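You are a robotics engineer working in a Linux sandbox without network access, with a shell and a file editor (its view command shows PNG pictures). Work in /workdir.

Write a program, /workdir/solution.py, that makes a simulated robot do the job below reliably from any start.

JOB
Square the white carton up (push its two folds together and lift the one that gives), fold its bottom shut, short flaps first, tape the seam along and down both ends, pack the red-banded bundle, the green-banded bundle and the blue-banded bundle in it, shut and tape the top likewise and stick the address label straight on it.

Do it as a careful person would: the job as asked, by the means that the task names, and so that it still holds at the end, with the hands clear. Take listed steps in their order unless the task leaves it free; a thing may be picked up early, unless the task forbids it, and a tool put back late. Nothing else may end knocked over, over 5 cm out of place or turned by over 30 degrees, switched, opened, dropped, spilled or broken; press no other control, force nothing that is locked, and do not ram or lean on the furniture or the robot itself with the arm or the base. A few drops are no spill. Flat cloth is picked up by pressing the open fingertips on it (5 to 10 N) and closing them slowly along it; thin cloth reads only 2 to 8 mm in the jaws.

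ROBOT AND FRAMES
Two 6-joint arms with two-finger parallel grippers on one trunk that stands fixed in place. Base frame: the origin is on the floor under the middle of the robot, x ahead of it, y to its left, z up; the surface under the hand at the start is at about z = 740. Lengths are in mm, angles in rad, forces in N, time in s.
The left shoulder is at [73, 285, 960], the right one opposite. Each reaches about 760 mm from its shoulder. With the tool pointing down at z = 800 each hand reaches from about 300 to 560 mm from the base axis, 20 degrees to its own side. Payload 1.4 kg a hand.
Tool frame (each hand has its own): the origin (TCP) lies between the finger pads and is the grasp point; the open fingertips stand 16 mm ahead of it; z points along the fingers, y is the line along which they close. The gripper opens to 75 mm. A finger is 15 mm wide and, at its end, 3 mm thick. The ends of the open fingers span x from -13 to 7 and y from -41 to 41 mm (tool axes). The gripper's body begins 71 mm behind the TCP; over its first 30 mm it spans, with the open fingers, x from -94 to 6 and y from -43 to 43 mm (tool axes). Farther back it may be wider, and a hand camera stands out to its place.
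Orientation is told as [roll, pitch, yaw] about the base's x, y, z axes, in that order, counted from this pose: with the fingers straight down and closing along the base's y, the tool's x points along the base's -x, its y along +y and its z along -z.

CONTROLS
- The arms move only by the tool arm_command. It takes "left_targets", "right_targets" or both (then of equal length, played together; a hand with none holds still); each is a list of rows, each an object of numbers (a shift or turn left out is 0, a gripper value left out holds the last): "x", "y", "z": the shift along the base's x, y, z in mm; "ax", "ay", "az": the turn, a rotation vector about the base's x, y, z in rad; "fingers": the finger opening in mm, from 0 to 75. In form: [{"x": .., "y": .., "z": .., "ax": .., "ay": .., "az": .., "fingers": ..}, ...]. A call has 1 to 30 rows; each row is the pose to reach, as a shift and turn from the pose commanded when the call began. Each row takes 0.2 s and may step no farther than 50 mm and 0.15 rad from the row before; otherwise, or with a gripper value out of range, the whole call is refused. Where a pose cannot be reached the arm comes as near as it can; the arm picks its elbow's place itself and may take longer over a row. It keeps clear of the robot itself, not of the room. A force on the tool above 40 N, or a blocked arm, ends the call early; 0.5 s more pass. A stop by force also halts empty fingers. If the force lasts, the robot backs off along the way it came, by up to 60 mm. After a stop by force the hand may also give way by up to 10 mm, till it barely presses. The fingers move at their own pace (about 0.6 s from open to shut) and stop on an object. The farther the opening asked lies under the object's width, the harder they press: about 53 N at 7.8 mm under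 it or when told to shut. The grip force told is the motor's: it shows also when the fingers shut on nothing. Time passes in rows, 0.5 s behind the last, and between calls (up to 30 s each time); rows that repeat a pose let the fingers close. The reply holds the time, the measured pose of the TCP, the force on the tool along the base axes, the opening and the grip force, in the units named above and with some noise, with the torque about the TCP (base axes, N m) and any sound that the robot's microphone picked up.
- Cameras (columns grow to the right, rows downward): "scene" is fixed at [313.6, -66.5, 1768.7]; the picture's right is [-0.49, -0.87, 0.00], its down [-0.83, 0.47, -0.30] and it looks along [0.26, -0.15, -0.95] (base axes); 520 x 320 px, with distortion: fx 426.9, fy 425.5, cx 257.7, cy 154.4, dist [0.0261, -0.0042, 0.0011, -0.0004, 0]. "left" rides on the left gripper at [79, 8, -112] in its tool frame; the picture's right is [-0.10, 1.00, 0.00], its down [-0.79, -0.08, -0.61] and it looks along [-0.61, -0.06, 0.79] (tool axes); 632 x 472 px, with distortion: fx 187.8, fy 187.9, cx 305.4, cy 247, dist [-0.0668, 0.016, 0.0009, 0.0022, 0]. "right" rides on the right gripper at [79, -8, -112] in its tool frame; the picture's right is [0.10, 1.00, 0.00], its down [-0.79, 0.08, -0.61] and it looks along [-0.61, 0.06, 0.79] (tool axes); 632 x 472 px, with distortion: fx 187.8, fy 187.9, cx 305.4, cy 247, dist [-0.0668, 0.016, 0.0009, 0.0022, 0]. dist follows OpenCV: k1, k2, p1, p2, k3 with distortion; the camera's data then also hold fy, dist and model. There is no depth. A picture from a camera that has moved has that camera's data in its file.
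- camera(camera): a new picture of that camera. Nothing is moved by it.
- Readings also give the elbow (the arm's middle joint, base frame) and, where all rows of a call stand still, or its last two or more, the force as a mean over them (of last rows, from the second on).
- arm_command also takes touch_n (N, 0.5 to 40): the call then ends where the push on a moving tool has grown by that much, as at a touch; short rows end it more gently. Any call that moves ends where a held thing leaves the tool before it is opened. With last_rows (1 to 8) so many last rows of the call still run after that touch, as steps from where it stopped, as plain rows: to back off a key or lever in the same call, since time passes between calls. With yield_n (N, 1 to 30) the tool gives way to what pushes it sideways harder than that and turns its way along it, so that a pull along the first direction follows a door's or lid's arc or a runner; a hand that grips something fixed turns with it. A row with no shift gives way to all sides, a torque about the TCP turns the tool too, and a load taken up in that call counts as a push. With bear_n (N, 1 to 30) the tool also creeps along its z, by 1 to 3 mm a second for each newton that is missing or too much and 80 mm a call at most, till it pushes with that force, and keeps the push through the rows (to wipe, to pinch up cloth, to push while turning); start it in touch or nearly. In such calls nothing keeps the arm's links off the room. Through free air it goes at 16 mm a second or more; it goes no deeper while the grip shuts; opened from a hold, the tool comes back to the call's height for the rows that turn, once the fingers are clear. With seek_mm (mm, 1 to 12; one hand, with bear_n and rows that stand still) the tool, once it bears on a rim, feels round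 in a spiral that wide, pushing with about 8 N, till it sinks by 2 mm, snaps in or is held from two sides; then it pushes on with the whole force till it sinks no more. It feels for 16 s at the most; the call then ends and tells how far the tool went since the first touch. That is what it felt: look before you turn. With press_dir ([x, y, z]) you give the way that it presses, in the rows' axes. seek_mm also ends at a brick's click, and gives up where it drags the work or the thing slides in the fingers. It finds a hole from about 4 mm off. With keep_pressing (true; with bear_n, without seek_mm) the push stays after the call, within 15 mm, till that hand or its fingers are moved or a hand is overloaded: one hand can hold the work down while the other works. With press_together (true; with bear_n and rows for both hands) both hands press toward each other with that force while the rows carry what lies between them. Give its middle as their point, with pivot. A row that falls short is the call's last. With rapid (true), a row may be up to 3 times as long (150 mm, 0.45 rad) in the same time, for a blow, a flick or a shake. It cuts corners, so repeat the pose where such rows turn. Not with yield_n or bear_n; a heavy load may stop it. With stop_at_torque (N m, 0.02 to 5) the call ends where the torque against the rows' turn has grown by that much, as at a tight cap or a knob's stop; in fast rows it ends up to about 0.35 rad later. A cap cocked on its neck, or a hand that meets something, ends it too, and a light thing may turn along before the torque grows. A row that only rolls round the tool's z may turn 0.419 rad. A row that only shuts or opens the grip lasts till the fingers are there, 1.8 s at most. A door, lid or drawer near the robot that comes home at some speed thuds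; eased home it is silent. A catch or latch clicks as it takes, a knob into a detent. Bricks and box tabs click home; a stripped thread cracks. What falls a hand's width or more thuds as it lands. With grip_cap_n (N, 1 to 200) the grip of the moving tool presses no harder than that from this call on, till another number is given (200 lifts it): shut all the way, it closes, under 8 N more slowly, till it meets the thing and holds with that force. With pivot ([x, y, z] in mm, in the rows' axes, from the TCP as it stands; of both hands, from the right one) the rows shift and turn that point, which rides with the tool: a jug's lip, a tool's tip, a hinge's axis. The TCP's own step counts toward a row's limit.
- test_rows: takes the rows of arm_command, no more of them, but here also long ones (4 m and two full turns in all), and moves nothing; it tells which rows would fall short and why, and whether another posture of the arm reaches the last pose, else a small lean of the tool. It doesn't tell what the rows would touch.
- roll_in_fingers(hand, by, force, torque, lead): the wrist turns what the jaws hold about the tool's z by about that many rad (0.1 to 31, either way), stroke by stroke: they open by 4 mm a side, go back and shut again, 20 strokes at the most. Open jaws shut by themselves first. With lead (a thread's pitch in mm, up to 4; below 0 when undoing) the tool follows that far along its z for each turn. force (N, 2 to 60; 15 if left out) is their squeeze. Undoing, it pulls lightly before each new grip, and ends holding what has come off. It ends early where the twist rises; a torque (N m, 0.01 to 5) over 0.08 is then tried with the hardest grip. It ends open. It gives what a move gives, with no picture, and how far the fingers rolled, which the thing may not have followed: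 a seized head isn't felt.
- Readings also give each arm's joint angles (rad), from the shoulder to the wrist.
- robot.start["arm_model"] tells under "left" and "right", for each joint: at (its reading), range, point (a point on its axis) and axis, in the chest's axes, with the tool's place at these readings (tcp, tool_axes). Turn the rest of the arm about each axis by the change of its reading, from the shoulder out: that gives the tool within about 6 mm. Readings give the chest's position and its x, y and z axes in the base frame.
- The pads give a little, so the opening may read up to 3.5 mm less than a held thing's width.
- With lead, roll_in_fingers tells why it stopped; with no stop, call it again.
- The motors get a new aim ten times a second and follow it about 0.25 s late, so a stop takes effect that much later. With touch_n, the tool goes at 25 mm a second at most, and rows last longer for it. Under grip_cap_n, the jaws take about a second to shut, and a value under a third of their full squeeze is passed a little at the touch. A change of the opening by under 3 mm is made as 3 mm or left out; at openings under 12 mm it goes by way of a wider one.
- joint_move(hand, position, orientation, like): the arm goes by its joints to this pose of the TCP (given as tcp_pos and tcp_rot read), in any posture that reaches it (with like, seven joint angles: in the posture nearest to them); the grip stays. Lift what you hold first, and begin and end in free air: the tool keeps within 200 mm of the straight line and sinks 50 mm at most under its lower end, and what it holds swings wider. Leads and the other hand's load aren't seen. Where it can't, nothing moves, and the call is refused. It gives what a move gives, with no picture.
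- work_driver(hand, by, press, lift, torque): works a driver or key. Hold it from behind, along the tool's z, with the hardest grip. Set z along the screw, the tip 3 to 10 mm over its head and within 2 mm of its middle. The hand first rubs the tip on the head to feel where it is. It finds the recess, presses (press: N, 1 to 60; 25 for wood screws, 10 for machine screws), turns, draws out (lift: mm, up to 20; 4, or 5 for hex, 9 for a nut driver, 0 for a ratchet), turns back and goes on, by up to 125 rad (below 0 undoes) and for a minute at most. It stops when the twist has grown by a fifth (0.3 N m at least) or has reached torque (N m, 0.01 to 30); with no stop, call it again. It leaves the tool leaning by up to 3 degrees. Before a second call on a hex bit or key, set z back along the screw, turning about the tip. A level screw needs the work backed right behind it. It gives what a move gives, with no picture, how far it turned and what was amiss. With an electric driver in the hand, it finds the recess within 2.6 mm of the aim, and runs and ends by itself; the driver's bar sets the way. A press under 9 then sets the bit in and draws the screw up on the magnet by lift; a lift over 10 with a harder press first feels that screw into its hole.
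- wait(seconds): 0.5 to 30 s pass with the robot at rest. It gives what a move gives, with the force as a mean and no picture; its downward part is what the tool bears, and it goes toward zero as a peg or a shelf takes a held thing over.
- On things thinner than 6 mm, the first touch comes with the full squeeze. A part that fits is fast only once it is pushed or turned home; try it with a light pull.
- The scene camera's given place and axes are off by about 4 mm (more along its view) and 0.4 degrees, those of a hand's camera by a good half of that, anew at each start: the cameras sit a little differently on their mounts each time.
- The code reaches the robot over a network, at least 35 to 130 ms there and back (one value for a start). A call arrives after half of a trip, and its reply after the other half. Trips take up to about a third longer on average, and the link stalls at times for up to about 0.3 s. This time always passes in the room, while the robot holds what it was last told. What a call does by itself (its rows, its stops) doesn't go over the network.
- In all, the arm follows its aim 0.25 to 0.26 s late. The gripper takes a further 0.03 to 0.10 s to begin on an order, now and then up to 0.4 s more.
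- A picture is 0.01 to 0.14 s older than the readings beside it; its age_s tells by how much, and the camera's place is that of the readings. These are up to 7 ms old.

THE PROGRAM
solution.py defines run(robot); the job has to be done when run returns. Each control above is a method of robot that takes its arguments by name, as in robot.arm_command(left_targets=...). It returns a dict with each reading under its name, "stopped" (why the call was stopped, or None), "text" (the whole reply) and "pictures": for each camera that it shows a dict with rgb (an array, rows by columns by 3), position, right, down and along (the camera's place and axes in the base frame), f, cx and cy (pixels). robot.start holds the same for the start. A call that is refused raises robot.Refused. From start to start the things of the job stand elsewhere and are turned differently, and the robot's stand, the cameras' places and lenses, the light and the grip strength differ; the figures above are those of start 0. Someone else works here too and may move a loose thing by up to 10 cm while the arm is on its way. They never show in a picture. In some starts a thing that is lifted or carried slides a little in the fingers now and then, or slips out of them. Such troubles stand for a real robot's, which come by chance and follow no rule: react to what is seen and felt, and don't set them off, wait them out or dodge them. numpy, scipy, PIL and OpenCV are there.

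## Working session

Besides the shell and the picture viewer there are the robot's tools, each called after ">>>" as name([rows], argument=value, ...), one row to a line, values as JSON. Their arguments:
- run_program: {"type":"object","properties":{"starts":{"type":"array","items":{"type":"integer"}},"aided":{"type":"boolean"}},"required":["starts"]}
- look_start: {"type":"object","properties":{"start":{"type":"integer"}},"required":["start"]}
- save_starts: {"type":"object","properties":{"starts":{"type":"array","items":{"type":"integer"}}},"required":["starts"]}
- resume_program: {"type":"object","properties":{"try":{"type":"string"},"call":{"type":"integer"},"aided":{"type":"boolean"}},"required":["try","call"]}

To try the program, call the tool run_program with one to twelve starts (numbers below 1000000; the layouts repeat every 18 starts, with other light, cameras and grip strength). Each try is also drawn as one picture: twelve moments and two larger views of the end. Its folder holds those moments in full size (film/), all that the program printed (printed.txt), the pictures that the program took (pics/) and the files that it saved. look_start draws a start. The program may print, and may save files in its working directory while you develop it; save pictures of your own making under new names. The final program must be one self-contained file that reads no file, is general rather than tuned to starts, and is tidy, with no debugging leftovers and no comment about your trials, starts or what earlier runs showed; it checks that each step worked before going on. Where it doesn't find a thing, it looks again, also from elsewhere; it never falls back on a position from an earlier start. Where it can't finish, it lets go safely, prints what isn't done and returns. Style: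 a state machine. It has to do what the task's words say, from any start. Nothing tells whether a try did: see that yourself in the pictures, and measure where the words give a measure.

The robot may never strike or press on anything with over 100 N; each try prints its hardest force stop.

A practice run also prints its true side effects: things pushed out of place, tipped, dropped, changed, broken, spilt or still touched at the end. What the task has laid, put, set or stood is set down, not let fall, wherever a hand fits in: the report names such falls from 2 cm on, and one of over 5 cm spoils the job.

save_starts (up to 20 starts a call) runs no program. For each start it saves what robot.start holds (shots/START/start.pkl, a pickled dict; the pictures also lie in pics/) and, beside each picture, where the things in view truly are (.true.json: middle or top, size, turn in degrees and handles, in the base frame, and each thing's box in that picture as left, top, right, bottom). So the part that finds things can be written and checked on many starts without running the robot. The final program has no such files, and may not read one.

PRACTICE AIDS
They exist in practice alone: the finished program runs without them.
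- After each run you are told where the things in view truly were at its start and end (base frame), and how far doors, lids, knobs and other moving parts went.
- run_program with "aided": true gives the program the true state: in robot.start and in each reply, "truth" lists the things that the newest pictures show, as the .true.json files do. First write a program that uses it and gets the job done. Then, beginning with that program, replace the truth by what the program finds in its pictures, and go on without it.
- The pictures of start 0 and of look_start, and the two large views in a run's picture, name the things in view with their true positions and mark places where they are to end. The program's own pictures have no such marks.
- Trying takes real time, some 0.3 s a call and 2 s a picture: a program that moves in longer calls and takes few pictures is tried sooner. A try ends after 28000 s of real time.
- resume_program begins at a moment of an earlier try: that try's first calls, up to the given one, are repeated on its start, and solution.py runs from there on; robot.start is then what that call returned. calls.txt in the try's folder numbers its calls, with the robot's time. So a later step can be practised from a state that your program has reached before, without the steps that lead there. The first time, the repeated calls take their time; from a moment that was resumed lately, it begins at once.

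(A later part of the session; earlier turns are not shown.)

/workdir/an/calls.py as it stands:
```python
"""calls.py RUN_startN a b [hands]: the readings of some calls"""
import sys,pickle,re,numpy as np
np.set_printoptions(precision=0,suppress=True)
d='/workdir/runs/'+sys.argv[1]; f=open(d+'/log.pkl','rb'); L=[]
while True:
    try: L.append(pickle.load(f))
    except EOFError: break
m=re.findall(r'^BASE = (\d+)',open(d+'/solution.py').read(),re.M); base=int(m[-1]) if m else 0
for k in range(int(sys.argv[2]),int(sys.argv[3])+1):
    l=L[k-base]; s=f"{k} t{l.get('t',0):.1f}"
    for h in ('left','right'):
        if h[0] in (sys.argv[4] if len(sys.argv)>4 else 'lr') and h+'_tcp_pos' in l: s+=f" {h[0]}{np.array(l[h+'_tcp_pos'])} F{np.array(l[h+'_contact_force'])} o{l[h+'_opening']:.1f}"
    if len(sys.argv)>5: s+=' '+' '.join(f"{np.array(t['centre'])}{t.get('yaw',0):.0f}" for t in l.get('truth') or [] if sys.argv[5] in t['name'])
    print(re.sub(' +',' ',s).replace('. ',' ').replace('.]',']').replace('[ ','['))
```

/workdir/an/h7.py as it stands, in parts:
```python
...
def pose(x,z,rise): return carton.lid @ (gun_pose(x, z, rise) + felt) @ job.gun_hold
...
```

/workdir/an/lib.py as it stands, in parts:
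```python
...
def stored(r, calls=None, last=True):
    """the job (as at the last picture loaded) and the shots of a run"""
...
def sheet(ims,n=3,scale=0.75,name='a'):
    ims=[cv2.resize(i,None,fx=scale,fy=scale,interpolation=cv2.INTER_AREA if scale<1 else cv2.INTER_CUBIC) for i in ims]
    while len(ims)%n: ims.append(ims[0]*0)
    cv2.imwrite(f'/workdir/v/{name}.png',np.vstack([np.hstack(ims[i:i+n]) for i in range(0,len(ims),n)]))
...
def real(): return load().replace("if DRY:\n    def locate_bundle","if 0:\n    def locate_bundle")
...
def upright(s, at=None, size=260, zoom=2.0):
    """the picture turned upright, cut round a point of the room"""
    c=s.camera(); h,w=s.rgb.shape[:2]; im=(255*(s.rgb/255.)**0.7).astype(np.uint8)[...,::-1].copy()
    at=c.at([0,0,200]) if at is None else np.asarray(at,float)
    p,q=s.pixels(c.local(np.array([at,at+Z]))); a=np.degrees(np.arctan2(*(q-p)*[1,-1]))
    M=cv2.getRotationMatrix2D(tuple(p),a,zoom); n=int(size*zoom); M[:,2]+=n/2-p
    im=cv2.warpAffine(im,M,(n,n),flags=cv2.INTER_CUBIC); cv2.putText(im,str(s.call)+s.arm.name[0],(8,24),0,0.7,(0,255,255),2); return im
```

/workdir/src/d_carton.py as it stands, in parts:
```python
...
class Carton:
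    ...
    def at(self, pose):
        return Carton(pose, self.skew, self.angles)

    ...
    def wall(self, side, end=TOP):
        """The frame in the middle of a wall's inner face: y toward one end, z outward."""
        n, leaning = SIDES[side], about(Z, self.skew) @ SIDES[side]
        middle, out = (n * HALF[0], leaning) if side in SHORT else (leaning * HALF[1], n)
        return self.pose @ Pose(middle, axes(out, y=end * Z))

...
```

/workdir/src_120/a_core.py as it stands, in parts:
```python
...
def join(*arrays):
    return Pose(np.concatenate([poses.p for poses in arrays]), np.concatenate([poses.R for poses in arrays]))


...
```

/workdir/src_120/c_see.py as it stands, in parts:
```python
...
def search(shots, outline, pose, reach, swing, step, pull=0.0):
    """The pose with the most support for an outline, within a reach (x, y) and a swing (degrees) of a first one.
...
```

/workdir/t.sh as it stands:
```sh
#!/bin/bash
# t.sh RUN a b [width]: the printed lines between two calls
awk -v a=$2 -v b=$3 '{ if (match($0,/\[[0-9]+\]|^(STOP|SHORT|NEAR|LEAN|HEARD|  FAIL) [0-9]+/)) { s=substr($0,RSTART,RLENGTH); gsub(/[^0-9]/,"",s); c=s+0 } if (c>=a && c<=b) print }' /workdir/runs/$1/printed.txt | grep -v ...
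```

```bash
cd /workdir; cat src/d_carton.py src/m_flip.py; cat > an/v2.py <<'EOF'
exec(open('/workdir/an/lib.py').read()); exec(real())
r=sys.argv[1]; ims=[]
for c in sys.argv[2:]:
    job,ss=stored(r,[int(c)])
    if not ss: print('no',c); continue
    s=ss[0]; ims.append(upright(s,job.carton.pose.p,size=330,zoom=1.0))
sheet(ims,4,1.0)
EOF
grep -n "sight_carton" runs/121_start168/printed.txt | tail -22 | cut -c1-100
```

```text
# ---------------------------------------------------------------- the carton

HALF = np.array([110.0, 75.0, 50.5])    # inner half sizes; x along the seam, z toward the top flaps
BOARD, FLAP = 3.0, 77.0
SIDES = {'left': -X, 'right': X, 'front': -Y, 'back': Y}
SHORT, LONG = ('left', 'right'), ('front', 'back')
TOP, BOTTOM = 1, -1
ON_FLAPS, ON_BOTTOM = TABLE + HALF[2] + FLAP, TABLE + HALF[2] + BOARD    # the height of its middle as it stands


def half_width(side):
    return HALF[1] if side in SHORT else HALF[0]


def cut_edges(width):
    """The three cut edges of both faces of a flap, and the far side of the brown strip on its free edge."""
    rows = []
    for z, face in ((BOARD, Z), (0, -Z)):
        rows += edge((-width, FLAP, z), (width, FLAP, z), Y, face, spacing=7)
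        rows += edge((-width, FLAP, z), (width, FLAP, z), -face, Y, face, spacing=10)
        for s in (1, -1):
            rows += edge((s * width, 0, z), (s * width, FLAP, z), s * X, face, spacing=7)
    return Outline(whiteness, rows)


CUT_EDGES = {side: cut_edges(half_width(side) - 2.4) for side in SIDES}
CREASES = {(side, s): Outline(whiteness, edge((-half_width(side), s, BOARD), (half_width(side), s, BOARD), s * Y,
                                              spacing=7)) for side in SIDES for s in (1, -1)}
CORNERS = {(side, s): Outline(whiteness, edge((s * (half_width(side) + 1), -48, BOARD),
                                              (s * (half_width(side) + 1), 48, BOARD), s * X, spacing=7))
           for side in SIDES for s in (1, -1)}


class Carton:
    """The opened carton: its pose, how far it is out of square, and how far each flap is folded in."""

    def __init__(self, pose, skew=0.0, angles=None):
        self.pose, self.skew = pose, skew
        self.angles = {(side, end): 0.0 for side in SIDES for end in (TOP, BOTTOM)} | (angles or {})

    @property
    def taped(self):
        return self.angles['front', BOTTOM] > 1

    @property
    def closing(self):
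        """Whether a long flap at the top has been folded over the short ones."""
        return max(self.angles[side, TOP] for side in LONG) > 30 * DEG

    @property
    def lid(self):
        """The frame in the middle of the opening at its top, under the long flaps when they are shut."""
        return self.pose @ Pose(HALF[2] * Z)

    def at(self, pose):
        return Carton(pose, self.skew, self.angles)

    def folded(self, angles):
        return Carton(self.pose, self.skew, self.angles | angles)

    def righted(self):
        """The standing carton with its sides and ends renamed, so that its top is up and its left is to the left."""
        carton = self
        for axis, wrong in ((X, self.pose.R[2, 2] < 0), (Z, self.pose.R[1, 0] > 0)):
            if wrong:
                R = about(axis, math.pi)
                names = {side: max(SIDES, key=lambda other: SIDES[other] @ R @ SIDES[side]) for side in SIDES}
                angles = {(names[side], end * round(R[2, 2])): angle for (side, end), angle in carton.angles.items()}
                carton = Carton(carton.pose @ Pose(R=R), carton.skew * R[2, 2], angles)
        return carton

    def wall(self, side, end=TOP):
        """The frame in the middle of a wall's inner face: y toward one end, z outward."""
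        n, leaning = SIDES[side], about(Z, self.skew) @ SIDES[side]
        middle, out = (n * HALF[0], leaning) if side in SHORT else (leaning * HALF[1], n)
        return self.pose @ Pose(middle, axes(out, y=end * Z))

    def flap(self, side, end, angle=None):
        """The frame in the middle of a flap's crease: y toward its free edge, z out of its outer face."""
        angle = self.angles[side, end] if angle is None else angle
        return self.wall(side, end) @ Pose([0, 46.5 if side in SHORT else 50.5, 0], about(X, -angle))

    def blocks(self):
        parts = {}
        for side in SIDES:
            width = half_width(side)
            parts[f'carton {side} wall'] = block(self.wall(side), (-width, -50.5, 0), (width, 50.5, BOARD))
            for end in (TOP, BOTTOM):
                parts[f'carton {side} flap {end}'] = block(self.flap(side, end), (3 - width, 0, 0),
                                                           (width - 3, FLAP, BOARD))
        return parts

    def balls(self):
        spots = [part.pose.at(grid(span(part.half[0] - 4, 40), span(part.half[1] - 4, 40), [0]))
                 for part in self.blocks().values()]
        return np.insert(np.vstack(spots), 3, 5, 1)

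    def outline(self, without=()):
        """The edges at which the white board may stand out from what lies behind it."""
        walls, parts = {side: self.wall(side) for side in SIDES}, []
        for side, wall in walls.items():
            for s in (1, -1):
                neighbour = max(walls.values(), key=lambda other: s * other.R[:, 2] @ wall.R[:, 0])
                parts.append(CORNERS[side, s].at(wall).beside(neighbour.R[:, 2]))
            for end in (end for end in (TOP, BOTTOM) if (side, end) not in without):
                flap, cut = self.flap(side, end), CUT_EDGES[side]
                shut = sum(self.angles[other, end] > 85 * DEG for other in LONG)
                if shut and (side in SHORT or end == BOTTOM):
                    cut = cut[(cut.points[:, 2] > 0) & (cut.out[:, 1] > 0) & (shut == 1)]
                elif shut == 2:
                    cut = cut[cut.points[:, 1] < FLAP - 1]
                parts += [cut.at(flap), CREASES[side, -1].at(flap).beside(wall.R[:, 2]),
                          CREASES[side, 1].at(self.flap(side, end, 0)).beside(flap.R[:, 2])]
        return Outline(whiteness, np.vstack([part.rows for part in parts]))


def flap_angle(shot, carton, side, angles):
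    """The one of some angles at which the edges of a top flap show best; the nearer to its last, the better."""
    walls, edges = [part for name, part in carton.blocks().items() if f'{side} flap {TOP}' not in name], CUT_EDGES[side]
    flaps = carton.flap(side, TOP, angles)
    inner, outer = (shot.colour_at(whiteness, flaps.at(edges.points + gap * edges.out), walls) for gap in (-2.5, 2.5))
    shown = edges.faces(flaps.inverse().at(shot.camera().p))
    scores = np.nansum(np.clip(inner - outer, -0.4, 0.7) * shown, -1)
    return angles[(scores - 3 * np.abs(angles - carton.angles[side, TOP])).argmax()]


def fit_carton(shots, carton, loose, rise=0.01, blocks=()):
    def model(x):
        angles = {(side, TOP): carton.angles[side, TOP] + change * DEG for side, change in zip(SIDES, x[5:])}
        return Carton(slid(carton.pose, x[:3]) + x[3] * Z, carton.skew + x[4] * DEG, carton.angles | angles)

    spread = [8, 8, 3, rise, 0.01 if carton.taped else 1.5]
    spread += [4 if side in loose else 0.7 if carton.angles[side, TOP] < 85 * DEG else 0.01 for side in SIDES]
    x, doubt, part = fit(shots, lambda x: model(x).outline(), spread, (*carton.blocks().values(), *blocks), (5, 3, 2, 2))
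    return model(x), part * (doubt[:3].max() < 1.5 + rise / 3)


def locate_carton(shot, carton, reach, loose, rise=0.01, blocks=()):
    """Seeks the carton near where it was; loose gives the range of angles of those top flaps that have moved.

    Gives the carton and how much of it was found, 0 if too little.
    """
    found, loose = [], {side: ends for side, ends in loose.items() if carton.angles[side, TOP] < 85 * DEG}
    for skew in carton.skew + span(0 if max(carton.angles.values()) > 0.5 or reach < 35 else 12, 4) * DEG:
        firm = Carton(Pose(), skew, carton.angles).outline([(side, TOP) for side in loose])
        points, eye = carton.pose.at(firm.points), shot.camera().p
        firm = firm[~np.any([part.hides(eye, points) for part in (*carton.blocks().values(), *blocks)], 0)]
        if len(firm.points) < 10:
            return carton, 0.0
        pose = search([shot], firm, carton.pose, reach, reach / 4, min(reach / 3, 10), 12 / reach ** 2)
        guess = Carton(pose, skew, carton.angles)
        found.append(fit_carton([shot], guess, loose, rise, blocks))
        for side, ends in loose.items():
            guess = guess.folded({(side, TOP): flap_angle(shot, guess, side, np.arange(*ends, 1.5) * DEG)})
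            if abs(guess.angles[side, TOP] - carton.angles[side, TOP]) > 3 * DEG:
                found.append(fit_carton([shot], guess, loose, rise, blocks))
    return max(found, key=lambda one: one[1])


# ---------------------------------------------------------------- turning the carton over

SPREAD, SQUEEZE = 54.0, 8.0


def rolling_path(carton, goal, angle):
    """The carton's poses as it is lifted, rolled about its length by an angle, and set down at a goal."""
    corners, end = carton_corners(carton.at(Pose())), goal @ Pose(R=about(X, -angle))
    parts = np.r_[0, np.linspace(0, 1, round(abs(angle) / (15 * DEG)) + 1), 1]
    poses = stack([carton.pose.toward(end, part) @ Pose(R=about(X, part * angle)) for part in parts])
    low = poses.at(corners)[..., 2].min(-1)
    lagging = np.minimum(low, (poses @ Pose(R=about(X, -0.16 * angle * parts))).at(corners)[..., 2].min(-1))
    return poses + (TABLE - np.r_[low[0], lagging[1:-1] - 20, low[-1]])[:, None] * Z


def plan_roll(job, carton, goal, angle):
    """The score of a roll, the carton's path, and the poses of both tools along it.

    The spread left fingertips bear on the left wall and turn it; the right ones serve as a pivot.
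    """
    path, own, ease = rolling_path(carton, goal, angle), carton.at(Pose()), dict(ignore=('arm', 'carton'))
    height, leans, options = own.balls()[:, 2].mean() / 2, span(30, 7.5) * DEG, []
    for roll in np.arange(0, 360, 15) * DEG:
        turns = about(Z, roll) @ READ_UPRIGHT @ about(Y, leans)
        grips = own.wall('left') @ placed([0, height, BOARD] + 9 * np.abs(np.sin(leans))[:, None] * Z, turns, TIP - 3 * X)
        scores = job.rate(job.left, path[:, None] @ grips, opening=SPREAD, **ease) - np.abs(leans) / 3
        if scores.max(1).min() > 0:
            chosen, score = job.sequence(scores, grips.R, 2.0)
            options.append((score, path @ grips[chosen]))
    if not options:
        return -9, path, None
    score, left = max(options, key=lambda option: option[0])
    along = path.R[len(path.p) // 2, :, 0]
    turns = TURNS[TURNS[:, :, 2] @ along < -0.75]
    right = placed((path @ own.wall('right')).at([0, height, BOARD + 2])[:, None], turns, TIP)
    scores = np.minimum(job.rate(job.right, right, opening=0, **ease),
                        hand_room(own, Pose(10 * X) @ path.inverse()[:, None] @ right, 0) / 8).min(0)
    apart_from = right[[0, -1]] + 22 * path.R[[0, -1], None, :, 0]
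    scores = np.minimum(scores, job.rate(job.right, apart_from, opening=0, **ease).min(0) + 0.25)
    best = (scores - 2 * np.maximum(0.87 + turns[:, :, 2] @ along, 0)).argmax()
    room = min((thing.distance(path.at(own.balls()[:, :3])).min() for name, thing in job.things.items()
                if not name.startswith('carton')))
    return min(score, scores[best], room / 25), path, {job.left: left, job.right: right[:, best]}


def carry_between(job, path, tools, fingers=(SPREAD, SPREAD)):
    """Squeezes the carton between both hands, takes it along a path, and lets go."""
    inward = {arm: arm.side * path.R[:, :, 0] for arm in tools}
    for arm in (job.right, job.left):
        job.travel(arm, tools[arm][0] + -22 * inward[arm][0], fingers[job.arms.index(arm)])
        job.settle(arm, 2)

    def hold(stages, force, gap=0, down=0):
        job.follow({arm: [Step(tools[arm][k] + -gap * inward[arm][k], force * inward[arm][k] - down * Z)
                          for k in stages] for arm in tools}, 70 if len(stages) > 1 else 40)
        job.trace(stages[-1], force)
        return norm(job.left.true_pose().at(TIP) - job.right.true_pose().at(TIP))

    hold([0], 0, 2)
    hold([0], 3)
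    for arm in tools:
        tools[arm] += np.clip(lag(arm) @ inward[arm][0], -10, 10) * inward[arm]
    width, last = hold([0], SQUEEZE), len(path.p) - 1
    for stage in range(1, last, 2):
        job.note_carton(job.carton.at(path[stage]))
        if hold([stage, min(stage + 1, last - 1)], SQUEEZE) < width - 25:
            hold([min(stage + 1, last - 1)], 0, 22)
            raise Failed('the carton has slipped from between the hands')
    hold([last], SQUEEZE, down=1)
    hold([last], 0)
    hold([last], 0, 24)
    job.note_carton(job.carton.at(path[last]))


def roll_carton(job, goal, angles):
    """Takes the carton between both hands, rolls it over about its length and sets it down near a goal."""
    plans = []
    for change in grid((0, -20, -40, -60, -85), (0, 25), [0]):
        if max((plan[0] for plan in plans), default=0) < 0.45:
            plans += [plan_roll(job, job.carton, slid(goal, change), angle) for angle in angles]
    score, path, tools = max(plans, key=lambda plan: plan[0])
    job.trace('roll', np.round([plan[0] for plan in plans], 2), goal.p, path.p[-1])
    if score < 0.05:
        raise Failed('the hands cannot turn the carton over here')
    carry_between(job, path, tools, (SPREAD, 0))


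def plan_slide(job, goal):
    """The score of sliding the shut carton between both hands to a goal, its path, and the poses of both tools."""
    own, tools = job.carton.at(Pose()), {}
    path = stack([job.carton.pose.toward(goal, part) for part in np.linspace(0, 1, 4)])
    scores = [job.table_room(path[1:].at(grid(span(113, 38), span(78, 39), (-45, 0, 50))), ('carton',), 45).min() / 20]
    leans, spins, tilts = grid(np.arange(10, 81, 14), (0, 180), span(30, 15)).T * DEG
    for arm, side in zip(job.arms, SHORT) if scores[0] > 0 else ():
        wall, out = own.wall(side), SIDES[side]
        grips = placed(wall.at([0, 8, 12]), wall.R @ about(Z, tilts) @ about(X, leans) @ axes(-Y, y=X) @ about(Z, spins), TIP)
        gaps = hand_room(own, grips, SPREAD)
        grips += -gaps[:, None] * out
        poses = join(path[:, None] @ grips, path[[0, -1], None] @ (grips + 35 * out))
        score = np.minimum(job.rate(arm, poses, opening=SPREAD, ignore=('arm', 'carton')).min(0), gaps + 2)
        best = (np.minimum(score, 0.8) - np.abs(tilts) / 3 - np.abs(leans - 0.7) / 10).argmax()
        tools[arm] = path @ grips[best]
        scores.append(score[best])
    return min(scores), path, tools


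def turn_over(job):
    """Stands the carton on its taped bottom."""
    job.rest(job.left)
    goal = work_place(job, ON_BOTTOM) @ Pose(R=about(X, 0 if job.carton.taped else math.pi))
    up = job.carton.pose.R[2] * goal.R[2, 2]
    roll_carton(job, goal, (math.pi, -math.pi) if up[2] < -0.5 else [-math.pi / 2 * np.sign(up[1])])
    return review_carton


def review_carton(job):
    """Sees which side the carton has come to rest on; the less it has rolled since it was last known, the likelier."""
    job.rest(job.left)
    shots = [job.look_from(job.right, carton_corners(job.carton), (260, 380), 0.75, afresh) for afresh in (False, True)]
    options, lean = [], wrap(4 * math.atan2(*job.carton.pose.R[2, 1:])) / 4
    for yaw, quarters in grid([0] if job.seams else (0, -60, 60), range(4 if job.seams else 2)):
        rolled = wrap(quarters * math.pi / 2 - lean)
        guess = job.carton.at(slid(job.carton.pose, (0, 0, yaw)) @ Pose(R=about(X, rolled)))
        guess = guess.at(guess.pose + (TABLE - carton_corners(guess)[:, 2].min()) * Z)
        fits = sorted((locate_carton(shot, guess, 130, {}) for shot in shots), key=lambda one: -one[1])
        options.append((fits[0][1] + fits[1][1] - 0.06 * rolled ** 2 - 0.15 * abs(yaw) / 60, fits[0][0]))
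    carton = max(options, key=lambda option: option[0])[1]
    job.trace('review', np.round([option[0] for option in options], 2))
    upright = abs(carton.pose.R[2, 2]) > 0.5
    job.note_carton(carton.righted() if upright else carton)
    if job.seams and not (upright and job.carton.taped):
        return turn_over
    return line_up if upright else stand_up
89:   sight_carton 235r (6 1 -1 y-0.7 s2 1 0 1 -0)
90:   sight_carton 237r (1 -8 -1 y-0.1 s-4 1 0 3 -0)
91:   sight_carton 239r (1 -3 -1 y-0.6 s-0 1 0 1 -0)
96:   sight_carton 246r (-20 -23 0 y0.1 s-24 2 -0 1 -0)
97:   sight_carton 248r (-20 -25 0 y-0.2 s-24 2 1 3 -0)
100:   sight_carton 250r (-18 -21 5 y-0.3 s-23 2 2 4 -0)
107:   sight_carton 265r (1 -6 0 y-0.1 s-2 2 2 4 -1)
108:   sight_carton 268r (-1 -5 0 y-0.1 s-2 3 3 4 -1)
111:   sight_carton 270r (-1 1 4 y-0.3 s-1 3 3 3 -1)
118:   sight_carton 283r None
119:   sight_carton 285r None
120:   sight_carton 287r None
121:   sight_carton 289r None
122:   sight_carton 291r None
123:   sight_carton 293r (8 -3 -13 y-0.4 s8 0 -1 -1 2)
129:   sight_carton 302r None
130:   sight_carton 304r None
131:   sight_carton 306r (7 4 -13 y0.3 s10 1 -0 -2 2)
132:   sight_carton 308r (10 3 -13 y-0.2 s12 -0 -1 -2 2)
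135:   sight_carton 311l None
```

```bash
cd /workdir; for r in 118 120 121; do for d in runs/${r}_*; do grep -E "\] (carried|let go)" $d/printed.txt | head -2 | sed 's/  */ /g' | awk -v d=$(basename $d) '{s=s" "$0} END {print d, s}' | sed -E 's/L-?[0-9]+ R-?[0-9]+ F-?[0-9]+ B-?[0-9]+[^|]*\| l[-0-9,]+ r[-0-9,]+//g' | cut -c1-170; done; done
```

```text
118_start128   [193] carried | [ 415. -164. 885.] yaw -95 [0.1 0. 1. ] th 97   [197] let go | [ 422. -161. 866.] yaw -94 th 99 
118_start130   [164] carried | [ 378. -227. 887.] yaw -101 [0.1 0.02 0.99] th 95   [168] let go | [ 383. -223. 866.] yaw -100 th 97 
118_start131   [192] carried | [ 439. -139. 887.] yaw -93 [0.11 0.06 0.99] th 97   [196] let go | [ 458. -135. 866.] yaw -94 th 98 
118_start132   [195] carried | [ 400. -234. 890.] yaw -107 [0.1 0.01 0.99] th 94   [199] let go | [ 401. -229. 866.] yaw -106 th 96 
118_start134   [186] carried | [ 394. -219. 891.] yaw -104 [0.1 0.01 1. ] th 95   [190] let go | [ 393. -215. 866.] yaw -103 th 96 
118_start135   [189] carried | [ 501. -128. 887.] yaw -86 [0.1 0. 0.99] th 95   [193] let go | [ 502. -123. 866.] yaw -85 th 97 
118_start136   [168] carried | [ 436. -175. 886.] yaw -98 [0.1 0.02 0.99] th 95   [172] let go | [ 445. -170. 866.] yaw -97 th 97 
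118_start138   [190] carried | [ 425. -165. 887.] yaw -98 [0.1 0.01 0.99] th 94   [194] let go | [ 426. -160. 866.] yaw -97 th 96 
118_start139   [184] carried | [ 411. -235. 888.] yaw -105 [0.11 0.05 0.99] th 97   [188] let go | [ 429. -233. 866.] yaw -104 th 98 
118_start140   [187] carried | [ 399. -236. 886.] yaw -108 [0.11 0. 0.99] th 94   [191] let go | [ 404. -231. 866.] yaw -107 th 96 
118_start141   [192] carried | [ 403. -232. 889.] yaw -104 [0.11 0.02 0.99] th 95   [196] let go | [ 404. -225. 866.] yaw -103 th 96 
118_start142   [196] carried | [ 371. -228. 888.] yaw -96 [ 0.11 -0.01 0.99] th 94   [200] let go | [ 370. -222. 866.] yaw -95 th 96 
120_start144   [182] carried | [ 470. -183. 889.] yaw -107 [0.09 0.03 1. ] th 96   [186] let go | [ 483. -182. 866.] yaw -105 th 97 
120_start146   [173] carried | [ 418. -165. 888.] yaw -95 [0.1 0.01 0.99] th 94   [177] let go | [ 422. -161. 866.] yaw -93 th 96 
120_start147   [174] carried | [ 402. -230. 889.] yaw -101 [0.1 0.01 0.99] th 94   [178] let go | [ 404. -224. 866.] yaw -100 th 96 
120_start148   [169] carried | [ 372. -228. 887.] yaw -102 [0.1 0.01 0.99] th 95   [173] let go | [ 374. -223. 866.] yaw -100 th 97 
120_start149   [169] carried | [ 447. -141. 888.] yaw -94 [0.11 0.01 0.99] th 94   [173] let go | [ 445. -137. 866.] yaw -92 th 96 
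120_start150   [175] carried | [ 404. -236. 888.] yaw -108 [0.1 0. 0.99] th 94   [179] let go | [ 408. -232. 866.] yaw -107 th 96 
120_start151   [166] carried | [ 475. -135. 885.] yaw -91 [0.1 0. 1. ] th 94   [170] let go | [ 477. -130. 866.] yaw -89 th 96 
120_start152   [215] carried | [ 389. -214. 886.] yaw -105 [0.1 0.02 0.99] th 95   [219] let go | [ 400. -211. 866.] yaw -104 th 96 
120_start156   [183] carried | [ 442. -163. 886.] yaw -94 [0.1 0.01 0.99] th 94   [187] let go | [ 449. -159. 866.] yaw -93 th 96 
120_start157   [185] carried | [ 408. -235. 886.] yaw -105 [0.11 0. 0.99] th 94   [189] let go | [ 412. -228. 866.] yaw -104 th 96 
120_start158   [251] carried | [ 397. -211. 889.] yaw -104 [0.1 0. 0.99] th 94   [255] let go | [ 395. -207. 866.] yaw -103 th 96 
120_start161   [199] carried | [ 499. -186. 889.] yaw -87 [0.1 0.01 0.99] th 96   [203] let go | [ 499. -180. 866.] yaw -86 th 97 
121_start163   [170] carried | [ 477. -135. 889.] yaw -91 [0.11 0. 0.99] th 94   [174] let go | [ 474. -131. 866.] yaw -89 th 96 
121_start164 
121_start165   [166] carried | [ 393. -225. 887.] yaw -102 [0.1 0.01 1. ] th 94   [170] let go | [ 395. -221. 866.] yaw -101 th 96 
121_start167   [166] carried | [ 432. -138. 889.] yaw -94 [0.1 0.01 0.99] th 94   [170] let go | [ 432. -136. 866.] yaw -93 th 96 
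121_start168   [277] carried | [ 416. -236. 892.] yaw -100 [0.07 0.29 0.96] th 103   [281] let go | [ 441. -232. 881.] yaw -98 [0. 0.24 0.97] th 104 
121_start170   [196] carried | [ 393. -216. 887.] yaw -105 [0.1 0.02 0.99] th 96   [200] let go | [ 404. -214. 866.] yaw -104 th 96 
121_start171   [193] carried | [ 467. -130. 887.] yaw -89 [0.1 0.02 1. ] th 95   [197] let go | [ 472. -124. 866.] yaw -88 th 96 
121_start172   [168] carried | [ 443. -161. 888.] yaw -94 [0.11 0.02 0.99] th 94   [172] let go | [ 441. -158. 866.] yaw -93 th 96 
121_start173   [248] carried | [ 468. -132. 889.] yaw -89 [0.09 0.02 1. ] th 95   [252] let go | [ 470. -127. 866.] yaw -88 th 96 
121_start177   [182] carried | [ 398. -231. 889.] yaw -102 [0.1 0.02 0.99] th 95   [186] let go | [ 402. -225. 866.] yaw -102 th 96 
121_start178   [187] carried | [ 384. -229. 888.] yaw -104 [ 0.11 -0.01 0.99] th 94   [191] let go | [ 381. -223. 866.] yaw -103 th 95 
121_start179   [199] carried | [ 480. -198. 889.] yaw -91 [0.11 0.01 0.99] th 94   [203] let go | [ 477. -193. 866.] yaw -90 th 96 
```

```bash
cd /workdir; cat src/l_gun.py; ./t.sh 121_start179 375 512 200 | sed -E 's/\| \[[^|]*\|/|/' 
```

```text
# ---------------------------------------------------------------- handling the tape gun

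GUN_MIDDLE = Pose([-31.4, -6.2, 0])
GUN_BALLS = np.array([(*about(Z, k * 60 * DEG) @ (26 * X), 30) for k in range(6)]
                     + [(110, -62, z, 13) for z in (-16, 0, 16)] + [(70, -35, z, 18) for z in (-12, 12)]
                     + [(x, -24, 0, 16) for x in range(-70, -181, -22)])
WORKING_GRIPS = grid((-80, -88), (-6, -3, 0, 4), (0, -10, 10), [0])
OTHER_GRIPS = grid((-80, -92, -105, -120, -140, -165), span(40, 10), (0, -10, 10, -20, 20, -30, 30), (0, 180))


def gun_grip(x=-86, tilt=0, roll=0, spin=0):
    """A grip of the gun's handle from its upper side; without spin, the camera is toward the hub."""
    R = about(X, roll * DEG) @ about(Y, -tilt * DEG) @ axes(-Z, x=X) @ about(Z, spin * DEG)
    return Pose([x, -24, 0], R) @ Pose(4 * Z)


def gun_scores(job, poses, grips):
    """Scores grips of the gun where it lies, and the way down to them."""
    options = dict(opening=50, load=NO_LOAD, touching=True, ignore=('arm', 'gun'))
    return np.minimum(*(job.rate(job.right, poses @ grips + height * Z, **options) for height in (0, 50)))


def grip_worth(job, pose, rows):
    """Scores rows of gun_grip's arguments for taking the gun up; the nearer to square and to the hub, the better."""
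    grips, balls = stack([gun_grip(*row) for row in rows]), hand_balls(50)
    centres = grips.at(balls[:, :3])
    room = (np.maximum(norm(centres[..., :2]) - 56, centres[..., 2] - 28) - balls[:, 3]).min(-1)    # to the roll
    score = np.minimum(np.minimum(gun_scores(job, pose, grips), (room - rows[:, 3] / 40) / 6), 0.8)
    return np.where(score > 0.1, score - np.abs(rows - [-84, -2, 0, 0]) @ [1 / 250, 1 / 200, 1 / 60, 0], -9)


def gun_places(job):
    """Free places for the gun round its home, and how far each is from it; 1 is out of place."""
    changes = grid(span(132, 12), span(132, 12), np.arange(-24, 85, 6))
    places = slid(job.gun_home @ GUN_MIDDLE, changes) @ GUN_MIDDLE.inverse()
    cost = np.maximum(norm(changes[:, :2]) / 50, np.abs(changes[:, 2]) / 30) + norm(changes) / 1000
    points, home = places.at(GUN_BALLS[:, :3]), job.gun_home.at(GUN_BALLS[:, :3])
    beyond = job.table.local(points)[..., 0].max(-1) - job.table.local(home)[:, 0].max()
    room = job.table_room(points[:, :11], ('gun',))
    free = (room > min(25, room[cost.argmin()] - 3)) & (beyond < 25)
    return places[free], cost[free]


def find_gun(job):
    """Looks for the gun where it was last, and then all over the table. If it was moved there, so is its home."""
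    last, lay_there = job.gun, 'gun body' in job.things
    shot = job.look_from(job.right, last.at(GUN.points[::4]), (220, 330), 0.75)
    pose, part = locate([shot], GUN, last, 125, 45, 12)
    if part < 0.45:
        pose, part = locate(overview(job), GUN, flat_pose(250, -500, 0, GUN_HEIGHT), (320, 300), 180, 14)
    if part < 0.4:
        raise Failed('the tape gun is lost')
    job.note_gun(pose)
    if not job.gun_home or lay_there and last.gap(pose)[0] > 25:
        job.gun_home = pose @ last.inverse() @ (job.gun_home or last)


def check_hold(job):
    """Sees how the gun lies in the hand, and tells whether it is held well enough to be worked."""
    seen = job.see_hold(job.right, GUN, job.right.grasp, GUN_BALLS, (36, 30))
    return seen and seen.p[2] < 8 and -115 < seen.p[0] < -66


def see_gun(job):
    """The gun's pose as seen from the hand that stands over it."""
    pose, part = locate([job.shot(job.right)], GUN, job.gun, 30, 10, 6, rise=5)
    if part < 0.35:
        raise Failed('the tape gun is not where it was')
    return pose


def off_shelf(job, pose, grip):
    """The least shift along the table that brings the gun out from under the shelf."""
    shifts = grid(span(70, 10), span(70, 10), [0])
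    room = (SHELF.distance((pose + shifts + 65 * Z).at(GUN_BALLS[:, :3])) - GUN_BALLS[:, 3]).min(-1)
    beyond = job.right.reach(pose @ grip + shifts + 25 * Z)[1] < -0.02
    return shifts[(3 * np.minimum(room, 20) - norm(shifts) - 1000 * beyond).argmax()]


def pick_gun(job, x, tilt, roll, spin):
    arm, grip = job.right, gun_grip(x, tilt, roll, spin)
    job.travel(arm, job.gun @ grip + 55 * Z, 50)
    pose = see_gun(job)
    if spin:        # the hub is then seen edge on, which tells only how the gun lies sideways
        pose = pose @ Pose(pose.local(job.gun.p) * [1, 0, 1])
    if arm.reach(pose @ grip)[1] < -0.02:
        raise Failed('the tape gun lies beyond this grip')
    job.move(arm, pose @ grip + 35 * Z)
    job.settle(arm, 1.5)
    job.move(arm, pose @ grip, speed=60)
    job.settle(arm, 2)
    if arm.true_pose().p[2] > arm.aim.pose.p[2] + 5 or not 17 < job.grip(arm, 0) < 29:
        job.grip(arm, 50)
        job.shift(arm, 55 * Z)
        raise Failed('the tape gun was not gripped')
    job.take(arm, 'gun', gun_grip(x, tilt, 0, spin), GUN_BALLS, 4)
    out = off_shelf(job, pose, grip)
    job.follow({arm: [Step(pose @ grip + shift) for shift in (6 * Z, out + 6 * Z, out + 25 * Z)]}, 50)
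    check_hold(job)


def lay_gun(job, goal):
    """Lays the gun down till the table bears it, and lets go."""
    arm = job.right
    out = off_shelf(job, goal, arm.grasp)
    job.travel(arm, goal @ arm.grasp + out + 42 * Z, margin=12, pace=0.7)
    check_hold(job)
    pose = goal @ arm.grasp
    job.move(arm, pose + out + 15 * Z)
    job.settle(arm, 3, 2)
    job.follow({arm: [Step(pose + out + 5 * Z), Step(pose)]}, 40)
    job.move(arm, pose, push=-4.5 * Z, speed=40)
    job.grip(arm, 50)
    job.note_gun(goal)
    job.move(arm, pose + 55 * Z, speed=80)


def nearest_place(job, places, cost, hold):
    """The place of least cost at which the gun can be laid down with a hold, and that cost."""
    among = np.flatnonzero(job.right.reach(places @ hold)[1] > 0.04)
    among = among[np.argsort(cost[among])[:900]]
    score = gun_scores(job, places[among], hold)
    total = np.where(score > 0.25, cost[among] + 0.3 * np.maximum(0.8 - score, 0), 9)
    return (places[among[total.argmin()]], total.min()) if len(among) else (None, 9)


def draw_gun(job, shifts, worth):
    """Slides the gun by the best of some shifts, with the fingertips on its roll."""
    pose, options = job.gun, []
    for number in np.argsort(-np.asarray(worth))[:4]:
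        ease, tool = plan_draw(job, job.right, ('arm', 'gun'), pose.at(grid(span(16, 16), span(16, 16), [27])), shifts[number])
        options.append((ease + worth[number], tool, shifts[number]))
    score, tool, shift = max(options, key=lambda option: option[0], default=(-9,) * 3)
    job.trace('draw gun', round(score, 2), shift)
    if score < 0:
        raise Failed('the hand does not get at the tape gun')
    draw_along(job, job.right, tool, DRAW_OPENING, shift, 12)
    job.forget('gun')
    job.gun = pose + shift


def free_gun(job):
    """Draws the gun out from where no grip gets at its handle."""
    shifts = np.vstack([about(Z, np.arange(0, 360, 30) * DEG) @ (far * X) for far in (45, 75)])
    shifts = shifts[job.table_room((job.gun + shifts).at(GUN_BALLS[:11, :3]), ('gun',)) > 25]
    draw_gun(job, shifts, [max(grip_worth(job, job.gun + shift, WORKING_GRIPS).max(),
                               grip_worth(job, job.gun + shift, OTHER_GRIPS).max() - 0.3) - norm(shift) / 500
                           for shift in shifts])


def move_gun(job, places, cost):
    """Takes the gun with any grip that serves, and lays it at the best of some places. Tells whether one did."""
    worth, options = grip_worth(job, job.gun, OTHER_GRIPS), []
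    for number in np.argsort(-worth)[:40]:
        if worth[number] > -9:
            goal, price = nearest_place(job, places, cost, gun_grip(*OTHER_GRIPS[number] * [1, 1, 0, 1]))
            options.append((price - worth[number], goal, OTHER_GRIPS[number]))
    price, goal, row = min(options, key=lambda option: option[0], default=(9, None, None))
    job.trace('move gun', round(price, 2), row)
    if price < 5:
        pick_gun(job, *row)
        lay_gun(job, goal)
    return price < 5


def take_gun(job):
    """Takes the gun for taping; first it is turned, if the wrist does not reach round to that grip."""
    find_gun(job)
    worth = grip_worth(job, job.gun, WORKING_GRIPS)
    if worth.max() > 0.1:
        pick_gun(job, *WORKING_GRIPS[worth.argmax()])
        job.travel(job.right, job.carton.lid @ gun_pose(165, -30, 85) @ job.right.grasp, pace=0.7)
        if not check_hold(job):
            raise Failed('the tape gun has slid in the fingers')
        return tape
    places, cost = gun_places(job)
    among = np.flatnonzero(job.right.reach(places @ gun_grip(tilt=-2))[1] > 0.16)
    among = among[np.argsort(cost[among])[:300]]
    among = among[gun_scores(job, places[among], gun_grip(tilt=-2)) > 0.8]
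    if not move_gun(job, places[among], cost[among]):
        free_gun(job)
    return take_gun


def put_gun_down(job):
    goal, price = nearest_place(job, *gun_places(job), job.right.grasp)
    if price > 5:
        raise Failed('there is no place for the tape gun')
    lay_gun(job, goal)
    return check_tape


def return_gun(job):
    """Sees to it that the gun lies as it was found, or as nearly so as the hand gets it."""
    find_gun(job)
    shift, angle = (job.gun @ GUN_MIDDLE).gap(job.gun_home @ GUN_MIDDLE)
    off = max(shift / 50, angle / (30 * DEG))
    if off < 0.78 or job.visits[return_gun] > 3:
        return reach_label
    places, cost = gun_places(job)
    better = cost < off - 0.2
    if move_gun(job, places[better], cost[better]):
        return return_gun
    if angle > 24 * DEG:
        return reach_label
    home = (job.gun_home @ GUN_MIDDLE).p - (job.gun @ GUN_MIDDLE).p
    draw_gun(job, np.outer((1, 0.8, 0.6), home), (0.4, 0.3, 0.2))
    return return_gun
[378] -> take_gun t=724 real=1139
 locate 380 0.96 (7 2 1.6) z0
 locate 382 0.85 (8 1 1.6) z2
 [387] hold (array([-80.02, -25.36, -3.55]), array([ 0.05, -0.24, -0.61])) | l-2,2,1 r-1,-0,-3
 [390] hold (array([-81.94, -25.49, 23.73]), array([-0.02, -0.04, -0.5 ])) | l-2,2,1 r1,0,-4
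 FAIL 390 Failed the tape gun has slid in the fingers at: take_gun:2445
take_gun: the tape gun has slid in the fingers
 [394] hold None | l-2,2,1 r1,2,3
[402] -> take_gun t=771 real=1256
 locate 404 0.89 (6 1 2.3) z0
 locate 406 0.94 (6 -0 1.5) z2
 [415] hold (array([-87.85, -26.15, -4.97]), array([ 0.05, 0.33, -0.78])) | l-2,2,1 r-5,-1,-4
 [418] hold None | l-2,2,1 r2,-1,-7
 FAIL 418 Failed the tape gun has slid in the fingers at: take_gun:2445
take_gun: the tape gun has slid in the fingers
 [422] hold None | l-2,2,1 r13,20,17
[430] -> take_gun t=819 real=1365
 locate 432 0.89 (7 0 2.2) z0
 [432] move gun 0.87 [-92. 30. 0. 180.] | l-2,2,1 r-0,1,3
 locate 434 0.90 (23 -5 0.6) z-5
 [441] hold (array([-89.43, -24.31, -6.79]), array([-0.13, -0.14, 0.34])) | l-2,2,1 r-1,-1,-2
 [443] hold (array([-89.73, -24.34, -7.11]), array([-0.06, -0.17, 0.14])) | l-2,2,1 r-1,-1,-1
[448] -> take_gun t=843 real=1413
 locate 450 0.91 (8 2 2.3) z0
 locate 452 0.80 (7 0 1.6) z2
 [458] hold (array([-82.33, -25.24, -5.19]), array([ 0.15, -0.62, -0.57])) | l-2,2,1 r-2,-1,-4
 [461] hold (array([-82.24, -25.67, -6.28]), array([ 0.16, -0.64, -0.2 ])) | l-2,2,1 r1,1,-1
[461] -> tape t=0 real=1470
 [462] 140 -41 85 | l-2,2,1 r1,0,0
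 [466] 126.0 -41.0 85.0 -7.0 | l-1,2,1 r-1,1,1
 [467] 126.0 -13.0 85.0 -6.0 -1.0 | l-2,3,1 r-1,3,2
 [469] 104 22 82 | l-4,4,1 r-2,1,0
 [470] 104.0 16.0 82.0 0.0 3.0 | l-3,2,1 r1,-6,-7
 [471] 104.0 16.0 82.0 0.0 7.0 | l-2,2,1 r-0,-2,-2
 [472] 25.0 16.0 82.0 -1.0 7.0 | l-2,2,1 r-3,-1,-0
 [476] -82.0 16.0 29.0 -1.0 7.0 | l1,1,-1 r-2,3,3
 [477] -99.0 16.0 18.0 -1.0 7.0 | l1,1,-1 r-4,3,4
 [478] -133 -21 -10 | l1,1,-1 r3,0,1
 [479] steady [22.1 7.2 1. ] [-75. -25. 3.] | l1,1,-1 r1,-1,-1
HEARD 486 snap, rip
 [486] -126.0 -21.0 -10.0 3.0 | l2,1,1 r7,-7,-6
 [488] -126.0 -21.0 -10.0 8.0 | l2,2,1 r1,-5,-6
 [489] -126.0 -55.0 0.0 8.0 1.0 | l2,2,1 r1,-3,-3
 [490] -126.0 -55.0 0.0 | l1,2,1 r-1,-2,-5
 [494] -190 -30 35 | l1,2,-0 r-1,-0,-1
[494] -> put_gun_down t=940 real=1653
HEARD 495 snap
 [497] hold (array([-84.25, -25.95, 3.04]), array([ 0.01, -0.14, -0.12])) | l1,2,-1 r3,1,2
[502] -> check_tape t=958 real=1692
 find_carton (-0 -2 2 y0.5 s0 0 0 -0 0)
 [509] right [8 7 7 7] [0 0 0 0] | l1,2,-1 r-2,-1,-0
 [512] left [7 7 8 0] [0 0 0 0] | l-4,-1,-0 r0,2,-1
 FAIL 512 Failed the tape does not run down both ends at: check_tape:2678
end 512
```

```bash
cd /workdir; cat an/u1.py | head -20; cat > an/v3.py <<'EOF'
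exec(open('/workdir/an/lib.py').read()); exec(real())
ims=[]
for a in sys.argv[1:]:
    r,c=a.split(':'); job,(s,)=stored(r,[int(c)]); K=job.carton
    side='left' if s.arm.name=='left' else 'right'
    ims.append(upright(s,K.wall(side).at([0,30,3]),size=130,zoom=3.6))
sheet(ims,2,1.0)
EOF
python3 an/v3.py 121_start179:512 121_start179:509; python3 an/calls.py 121_start179 476 496 r | cut -c1-150; grep -h "HEARD" runs/12[01]_*/printed.txt | awk '{$2=""; print}' | sort | uniq -c
```

```text
exec(open('/workdir/an/lib.py').read()); exec(load())
import re
ims=[]
for r in sys.argv[1:]:
    txt=open(rundir(r)+'/printed.txt').read()
    calls=[int(m) for m in re.findall(r'\[(\d+)\] (?:right|left) \[',txt)][-4:]
    job,shots=stored(r,calls)
    for s in shots:
        K=true_box(s.truth); side='right' if s.arm.name=='right' else 'left'
        job2,_=stored(r,[s.call]); K=job2.carton
        ims.append(upright(s,K.wall(side).at([0,25,3]),size=190,zoom=1.7))
sheet(ims,4,1.0)
476 t898.0 r[458 50 1051] F[-3 -6 4] o21.7
477 t899.8 r[456 90 1023] F[-2 -3 4] o21.7
478 t904.6 r[458 140 894] F[2 6 -6] o21.7
479 t905.4 r[457 142 892] F[-3 -3 -2] o21.7
480 t911.0 r[457 143 892] F[-2 -3 -3] o21.7
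481 t912.0 r[457 143 892] F[-1 -2 -3] o21.7
482 t912.8 r[457 143 892] F[-1 -3 -4] o21.7
483 t913.5 r[457 143 892] F[-1 -2 -4] o21.7
484 t915.3 r[457 143 892] F[-1 -2 -4] o21.7
485 t917.7 r[457 143 892] F[0 -1 -3] o21.7
486 t918.9 r[457 128 883] F[-1 -0 -5] o21.7
487 t920.5 r[457 128 884] F[1 2 -4] o21.7
488 t921.8 r[456 125 884] F[1 13 -6] o21.7
489 t923.2 r[456 124 881] F[1 8 -5] o21.7
490 t924.7 r[454 127 883] F[1 2 -6] o21.7
491 t927.3 r[455 127 883] F[0 2 -6] o21.7
492 t931.7 r[455 127 883] F[0 1 -6] o21.7
493 t938.3 r[456 98 1015] F[-1 -5 -4] o21.7
494 t939.8 r[456 137 1019] F[-4 -8 -4] o21.7
495 t947.6 r[490 -557 924] F[5 -2 -4] o21.7
496 t952.3 r[190 -610 804] F[0 0 -3] o21.7
      2 HEARD  rip, snap
     18 HEARD  rip, snap, rip
     39 HEARD  snap
      2 HEARD  snap, rip
```

View /workdir/v/a.png

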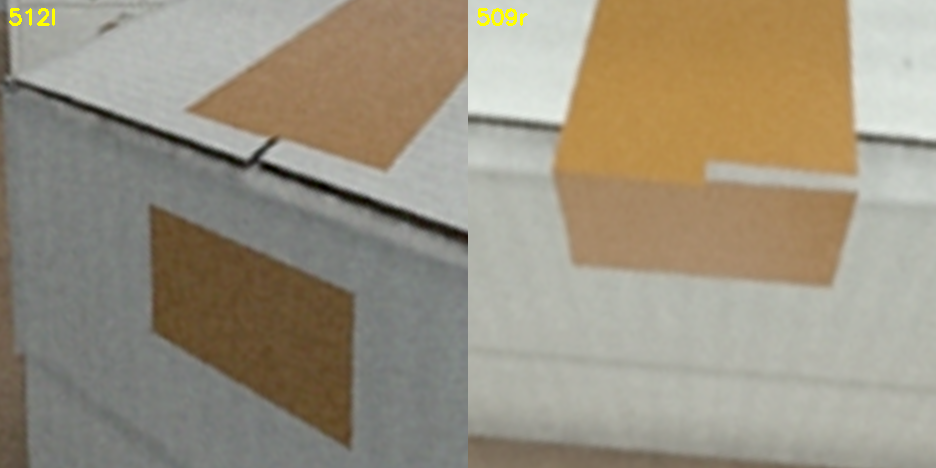

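```bash
cd /workdir; python3 - <<'EOF'
import glob,re
for d in sorted(glob.glob('runs/12[01]_*'))+sorted(glob.glob('runs/118_*')):
    L=open(d+'/printed.txt').read().split('\n')
    out=[]
    for i,l in enumerate(L):
        m=re.match(r'\s+\[(\d+)\] (-\d+)\.0 16\.0 18\.0',l)
        if m:
            a=l.split(' r')[-1]; seq=[]
            for k in L[i+1:i+12]:
                if 'HEARD' in k: seq.append('*'+k.split(' ',2)[2].replace(' ',''))
                elif re.search(r'\] -126\.0 -(21|55)\.0 (-10|0)\.0 [38]',k): seq.append(k.split(' r')[-1])
                if 'put_gun' in k: break
            out.append(f"{m.group(2)}:{a} "+' '.join(seq))
    print(d[5:].replace('_start',':'),' || '.join(out))
EOF
```

```text
120:144 -104:-2,-2,4 9,-6,-5 2,-3,-5 2,-2,-2 || -100:-4,2,4 8,-6,-10 1,-4,-9 *snap,rip 1,-3,-4
120:146 
120:147 -102:2,3,1 7,-8,-5 3,-6,-5 3,-4,1 || -99:0,6,3 7,-11,-2 0,-7,-2 *rip,snap,rip 0,-2,8
120:148 -104:1,0,0 7,-7,-3 1,-4,-4 1,-0,1 || -100:-1,-0,1 8,-6,-7 3,-3,-6 *rip,snap,rip 3,-1,-0
120:149 -102:0,5,5 6,-7,-2 1,-5,-3 1,-4,4 || -102:-1,7,5 4,-4,-5 0,-3,-3 *rip,snap,rip 0,-0,1
120:150 -106:2,-1,4 4,-4,-2 5,-4,-4 5,-3,-4 || -100:1,4,4 3,-4,0 0,-4,0 *rip,snap,rip -0,-3,0
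120:151 -100:-1,1,5 7,-5,-7 1,-4,-6 1,-4,-6 || -94:-4,4,5 8,-5,-5 1,-5,-6 *rip,snap,rip 1,-2,-6
120:152 -100:-0,5,5 6,-6,1 3,-4,-0 3,-3,5
120:156 -99:-1,-0,1 6,-6,-5 2,-5,-5 2,-2,4 || -99:-1,3,2 7,-7,-4 0,-5,-4 *rip,snap,rip 0,-3,2
120:157 -99:-2,0,4 8,-9,-4 4,-6,-4 4,-5,-1 || -99:-2,2,4 8,-8,-4 1,-6,-4 *rip,snap,rip 1,-4,1
120:158 -105:2,2,3 7,-6,-4 4,-5,-3 4,-3,5 || -104:1,1,2 4,-5,-1 2,-5,-2 *rip,snap,rip 2,-4,9
120:161 -96:-5,3,4 9,-5,-5 3,-5,-6 2,-3,-4 || -99:-2,1,5 6,-5,-6 1,-4,-6 *rip,snap,rip -0,-2,-3
121:163 -95:-4,5,2 6,-5,-8 0,-4,-9 0,-2,-10 || -95:-2,2,4 4,-4,-5 0,-3,-6 *rip,snap,rip 0,-2,-9
121:164 
121:165 -102:-1,-2,3 13,-9,-1 4,-7,-1 4,-3,7 || -103:0,-9,5 6,-4,-4 1,-2,-5 *rip,snap,rip 0,3,3
121:167 -99:-0,6,2 6,-4,-5 5,-5,-5 6,-4,0 || -102:0,-1,1 7,-6,-4 1,-4,-4 *rip,snap,rip 2,-3,-1
121:168 
121:170 -104:2,3,4 4,-7,-2 3,-6,-5 4,-4,11 || -103:-1,0,3 6,-6,-3 9,-6,-6 *rip,snap,rip 8,-6,-0
121:171 -102:0,-1,4 7,-5,-9 2,-5,-8 2,-3,-3 || -103:-10,2,-2 13,-9,-7 3,-3,-3 *rip,snap,rip 3,-2,1
121:172 -100:-1,4,3 6,-6,-6 3,-5,-5 2,-3,1 || -102:-3,-1,3 4,-4,-6 -0,-3,-6 *rip,snap,rip -0,-1,-0
121:173 -99:-1,2,7 7,-4,-7 0,-3,-7 1,-0,-6 || -101:-1,1,5 5,-7,-1 1,-6,-2 *rip,snap,rip 1,-5,-2
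121:177 -106:2,-4,4 14,-9,-4 9,-7,-4 8,-4,2 || -104:-1,1,3 13,-11,-4 6,-8,-4 *rip,snap,rip 6,-6,1
121:178 -102:2,4,4 0,-2,-0 0,-2,-0 4,-2,9 || -104:3,2,2 6,-9,-1 2,-7,2 *rip,snap,rip 3,-4,5
121:179 -99:-4,3,4 *snap,rip 7,-7,-6 1,-5,-6 1,-3,-3
118:128 
118:130 -102:2,1,1 4,-3,-3 5,-4,-2 5,-3,-1
118:131 
118:132 -102:3,-1,3 5,0,-6 2,1,-6 30,-27,-4 *snap
118:134 -101:-1,-6,4 5,-5,-8 8,-8,3
118:135 -100:-4,3,3 9,-8,-10 1,-6,-9 1,-5,-2 || -102:-1,0,4 7,-7,-6 1,-6,-6 *rip,snap,rip 32,-24,-3 *snap
118:136 -100:-3,2,2 4,-6,-4 0,-4,-6 0,-4,-1 || -102:-1,1,2 4,-4,-5 1,-4,-5 *rip,snap,rip 1,-2,1
118:138 -102:-1,2,1 6,-6,-6 2,-3,-4 2,-3,-3
118:139 -101:1,3,3 9,-11,-4 4,-7,-4 4,-6,-1 || -99:-1,3,3 5,-6,-4 0,-3,-5 *rip,snap,rip 1,-2,-1
118:140 -102:0,-5,3 5,-1,-2 5,-2,-2 5,-2,5
118:141 -103:1,-1,4 7,-5,-5 1,-3,-3 1,-1,2 || -100:-0,-3,3 7,-5,-4 1,-3,-4 *rip,snap,rip 2,-1,-2
118:142 -101:3,0,2 6,-6,-7 2,-3,-6 2,-2,-1 || -99:-3,1,0 9,-8,-1 2,-6,-1 *rip,snap,rip 2,-3,6
```

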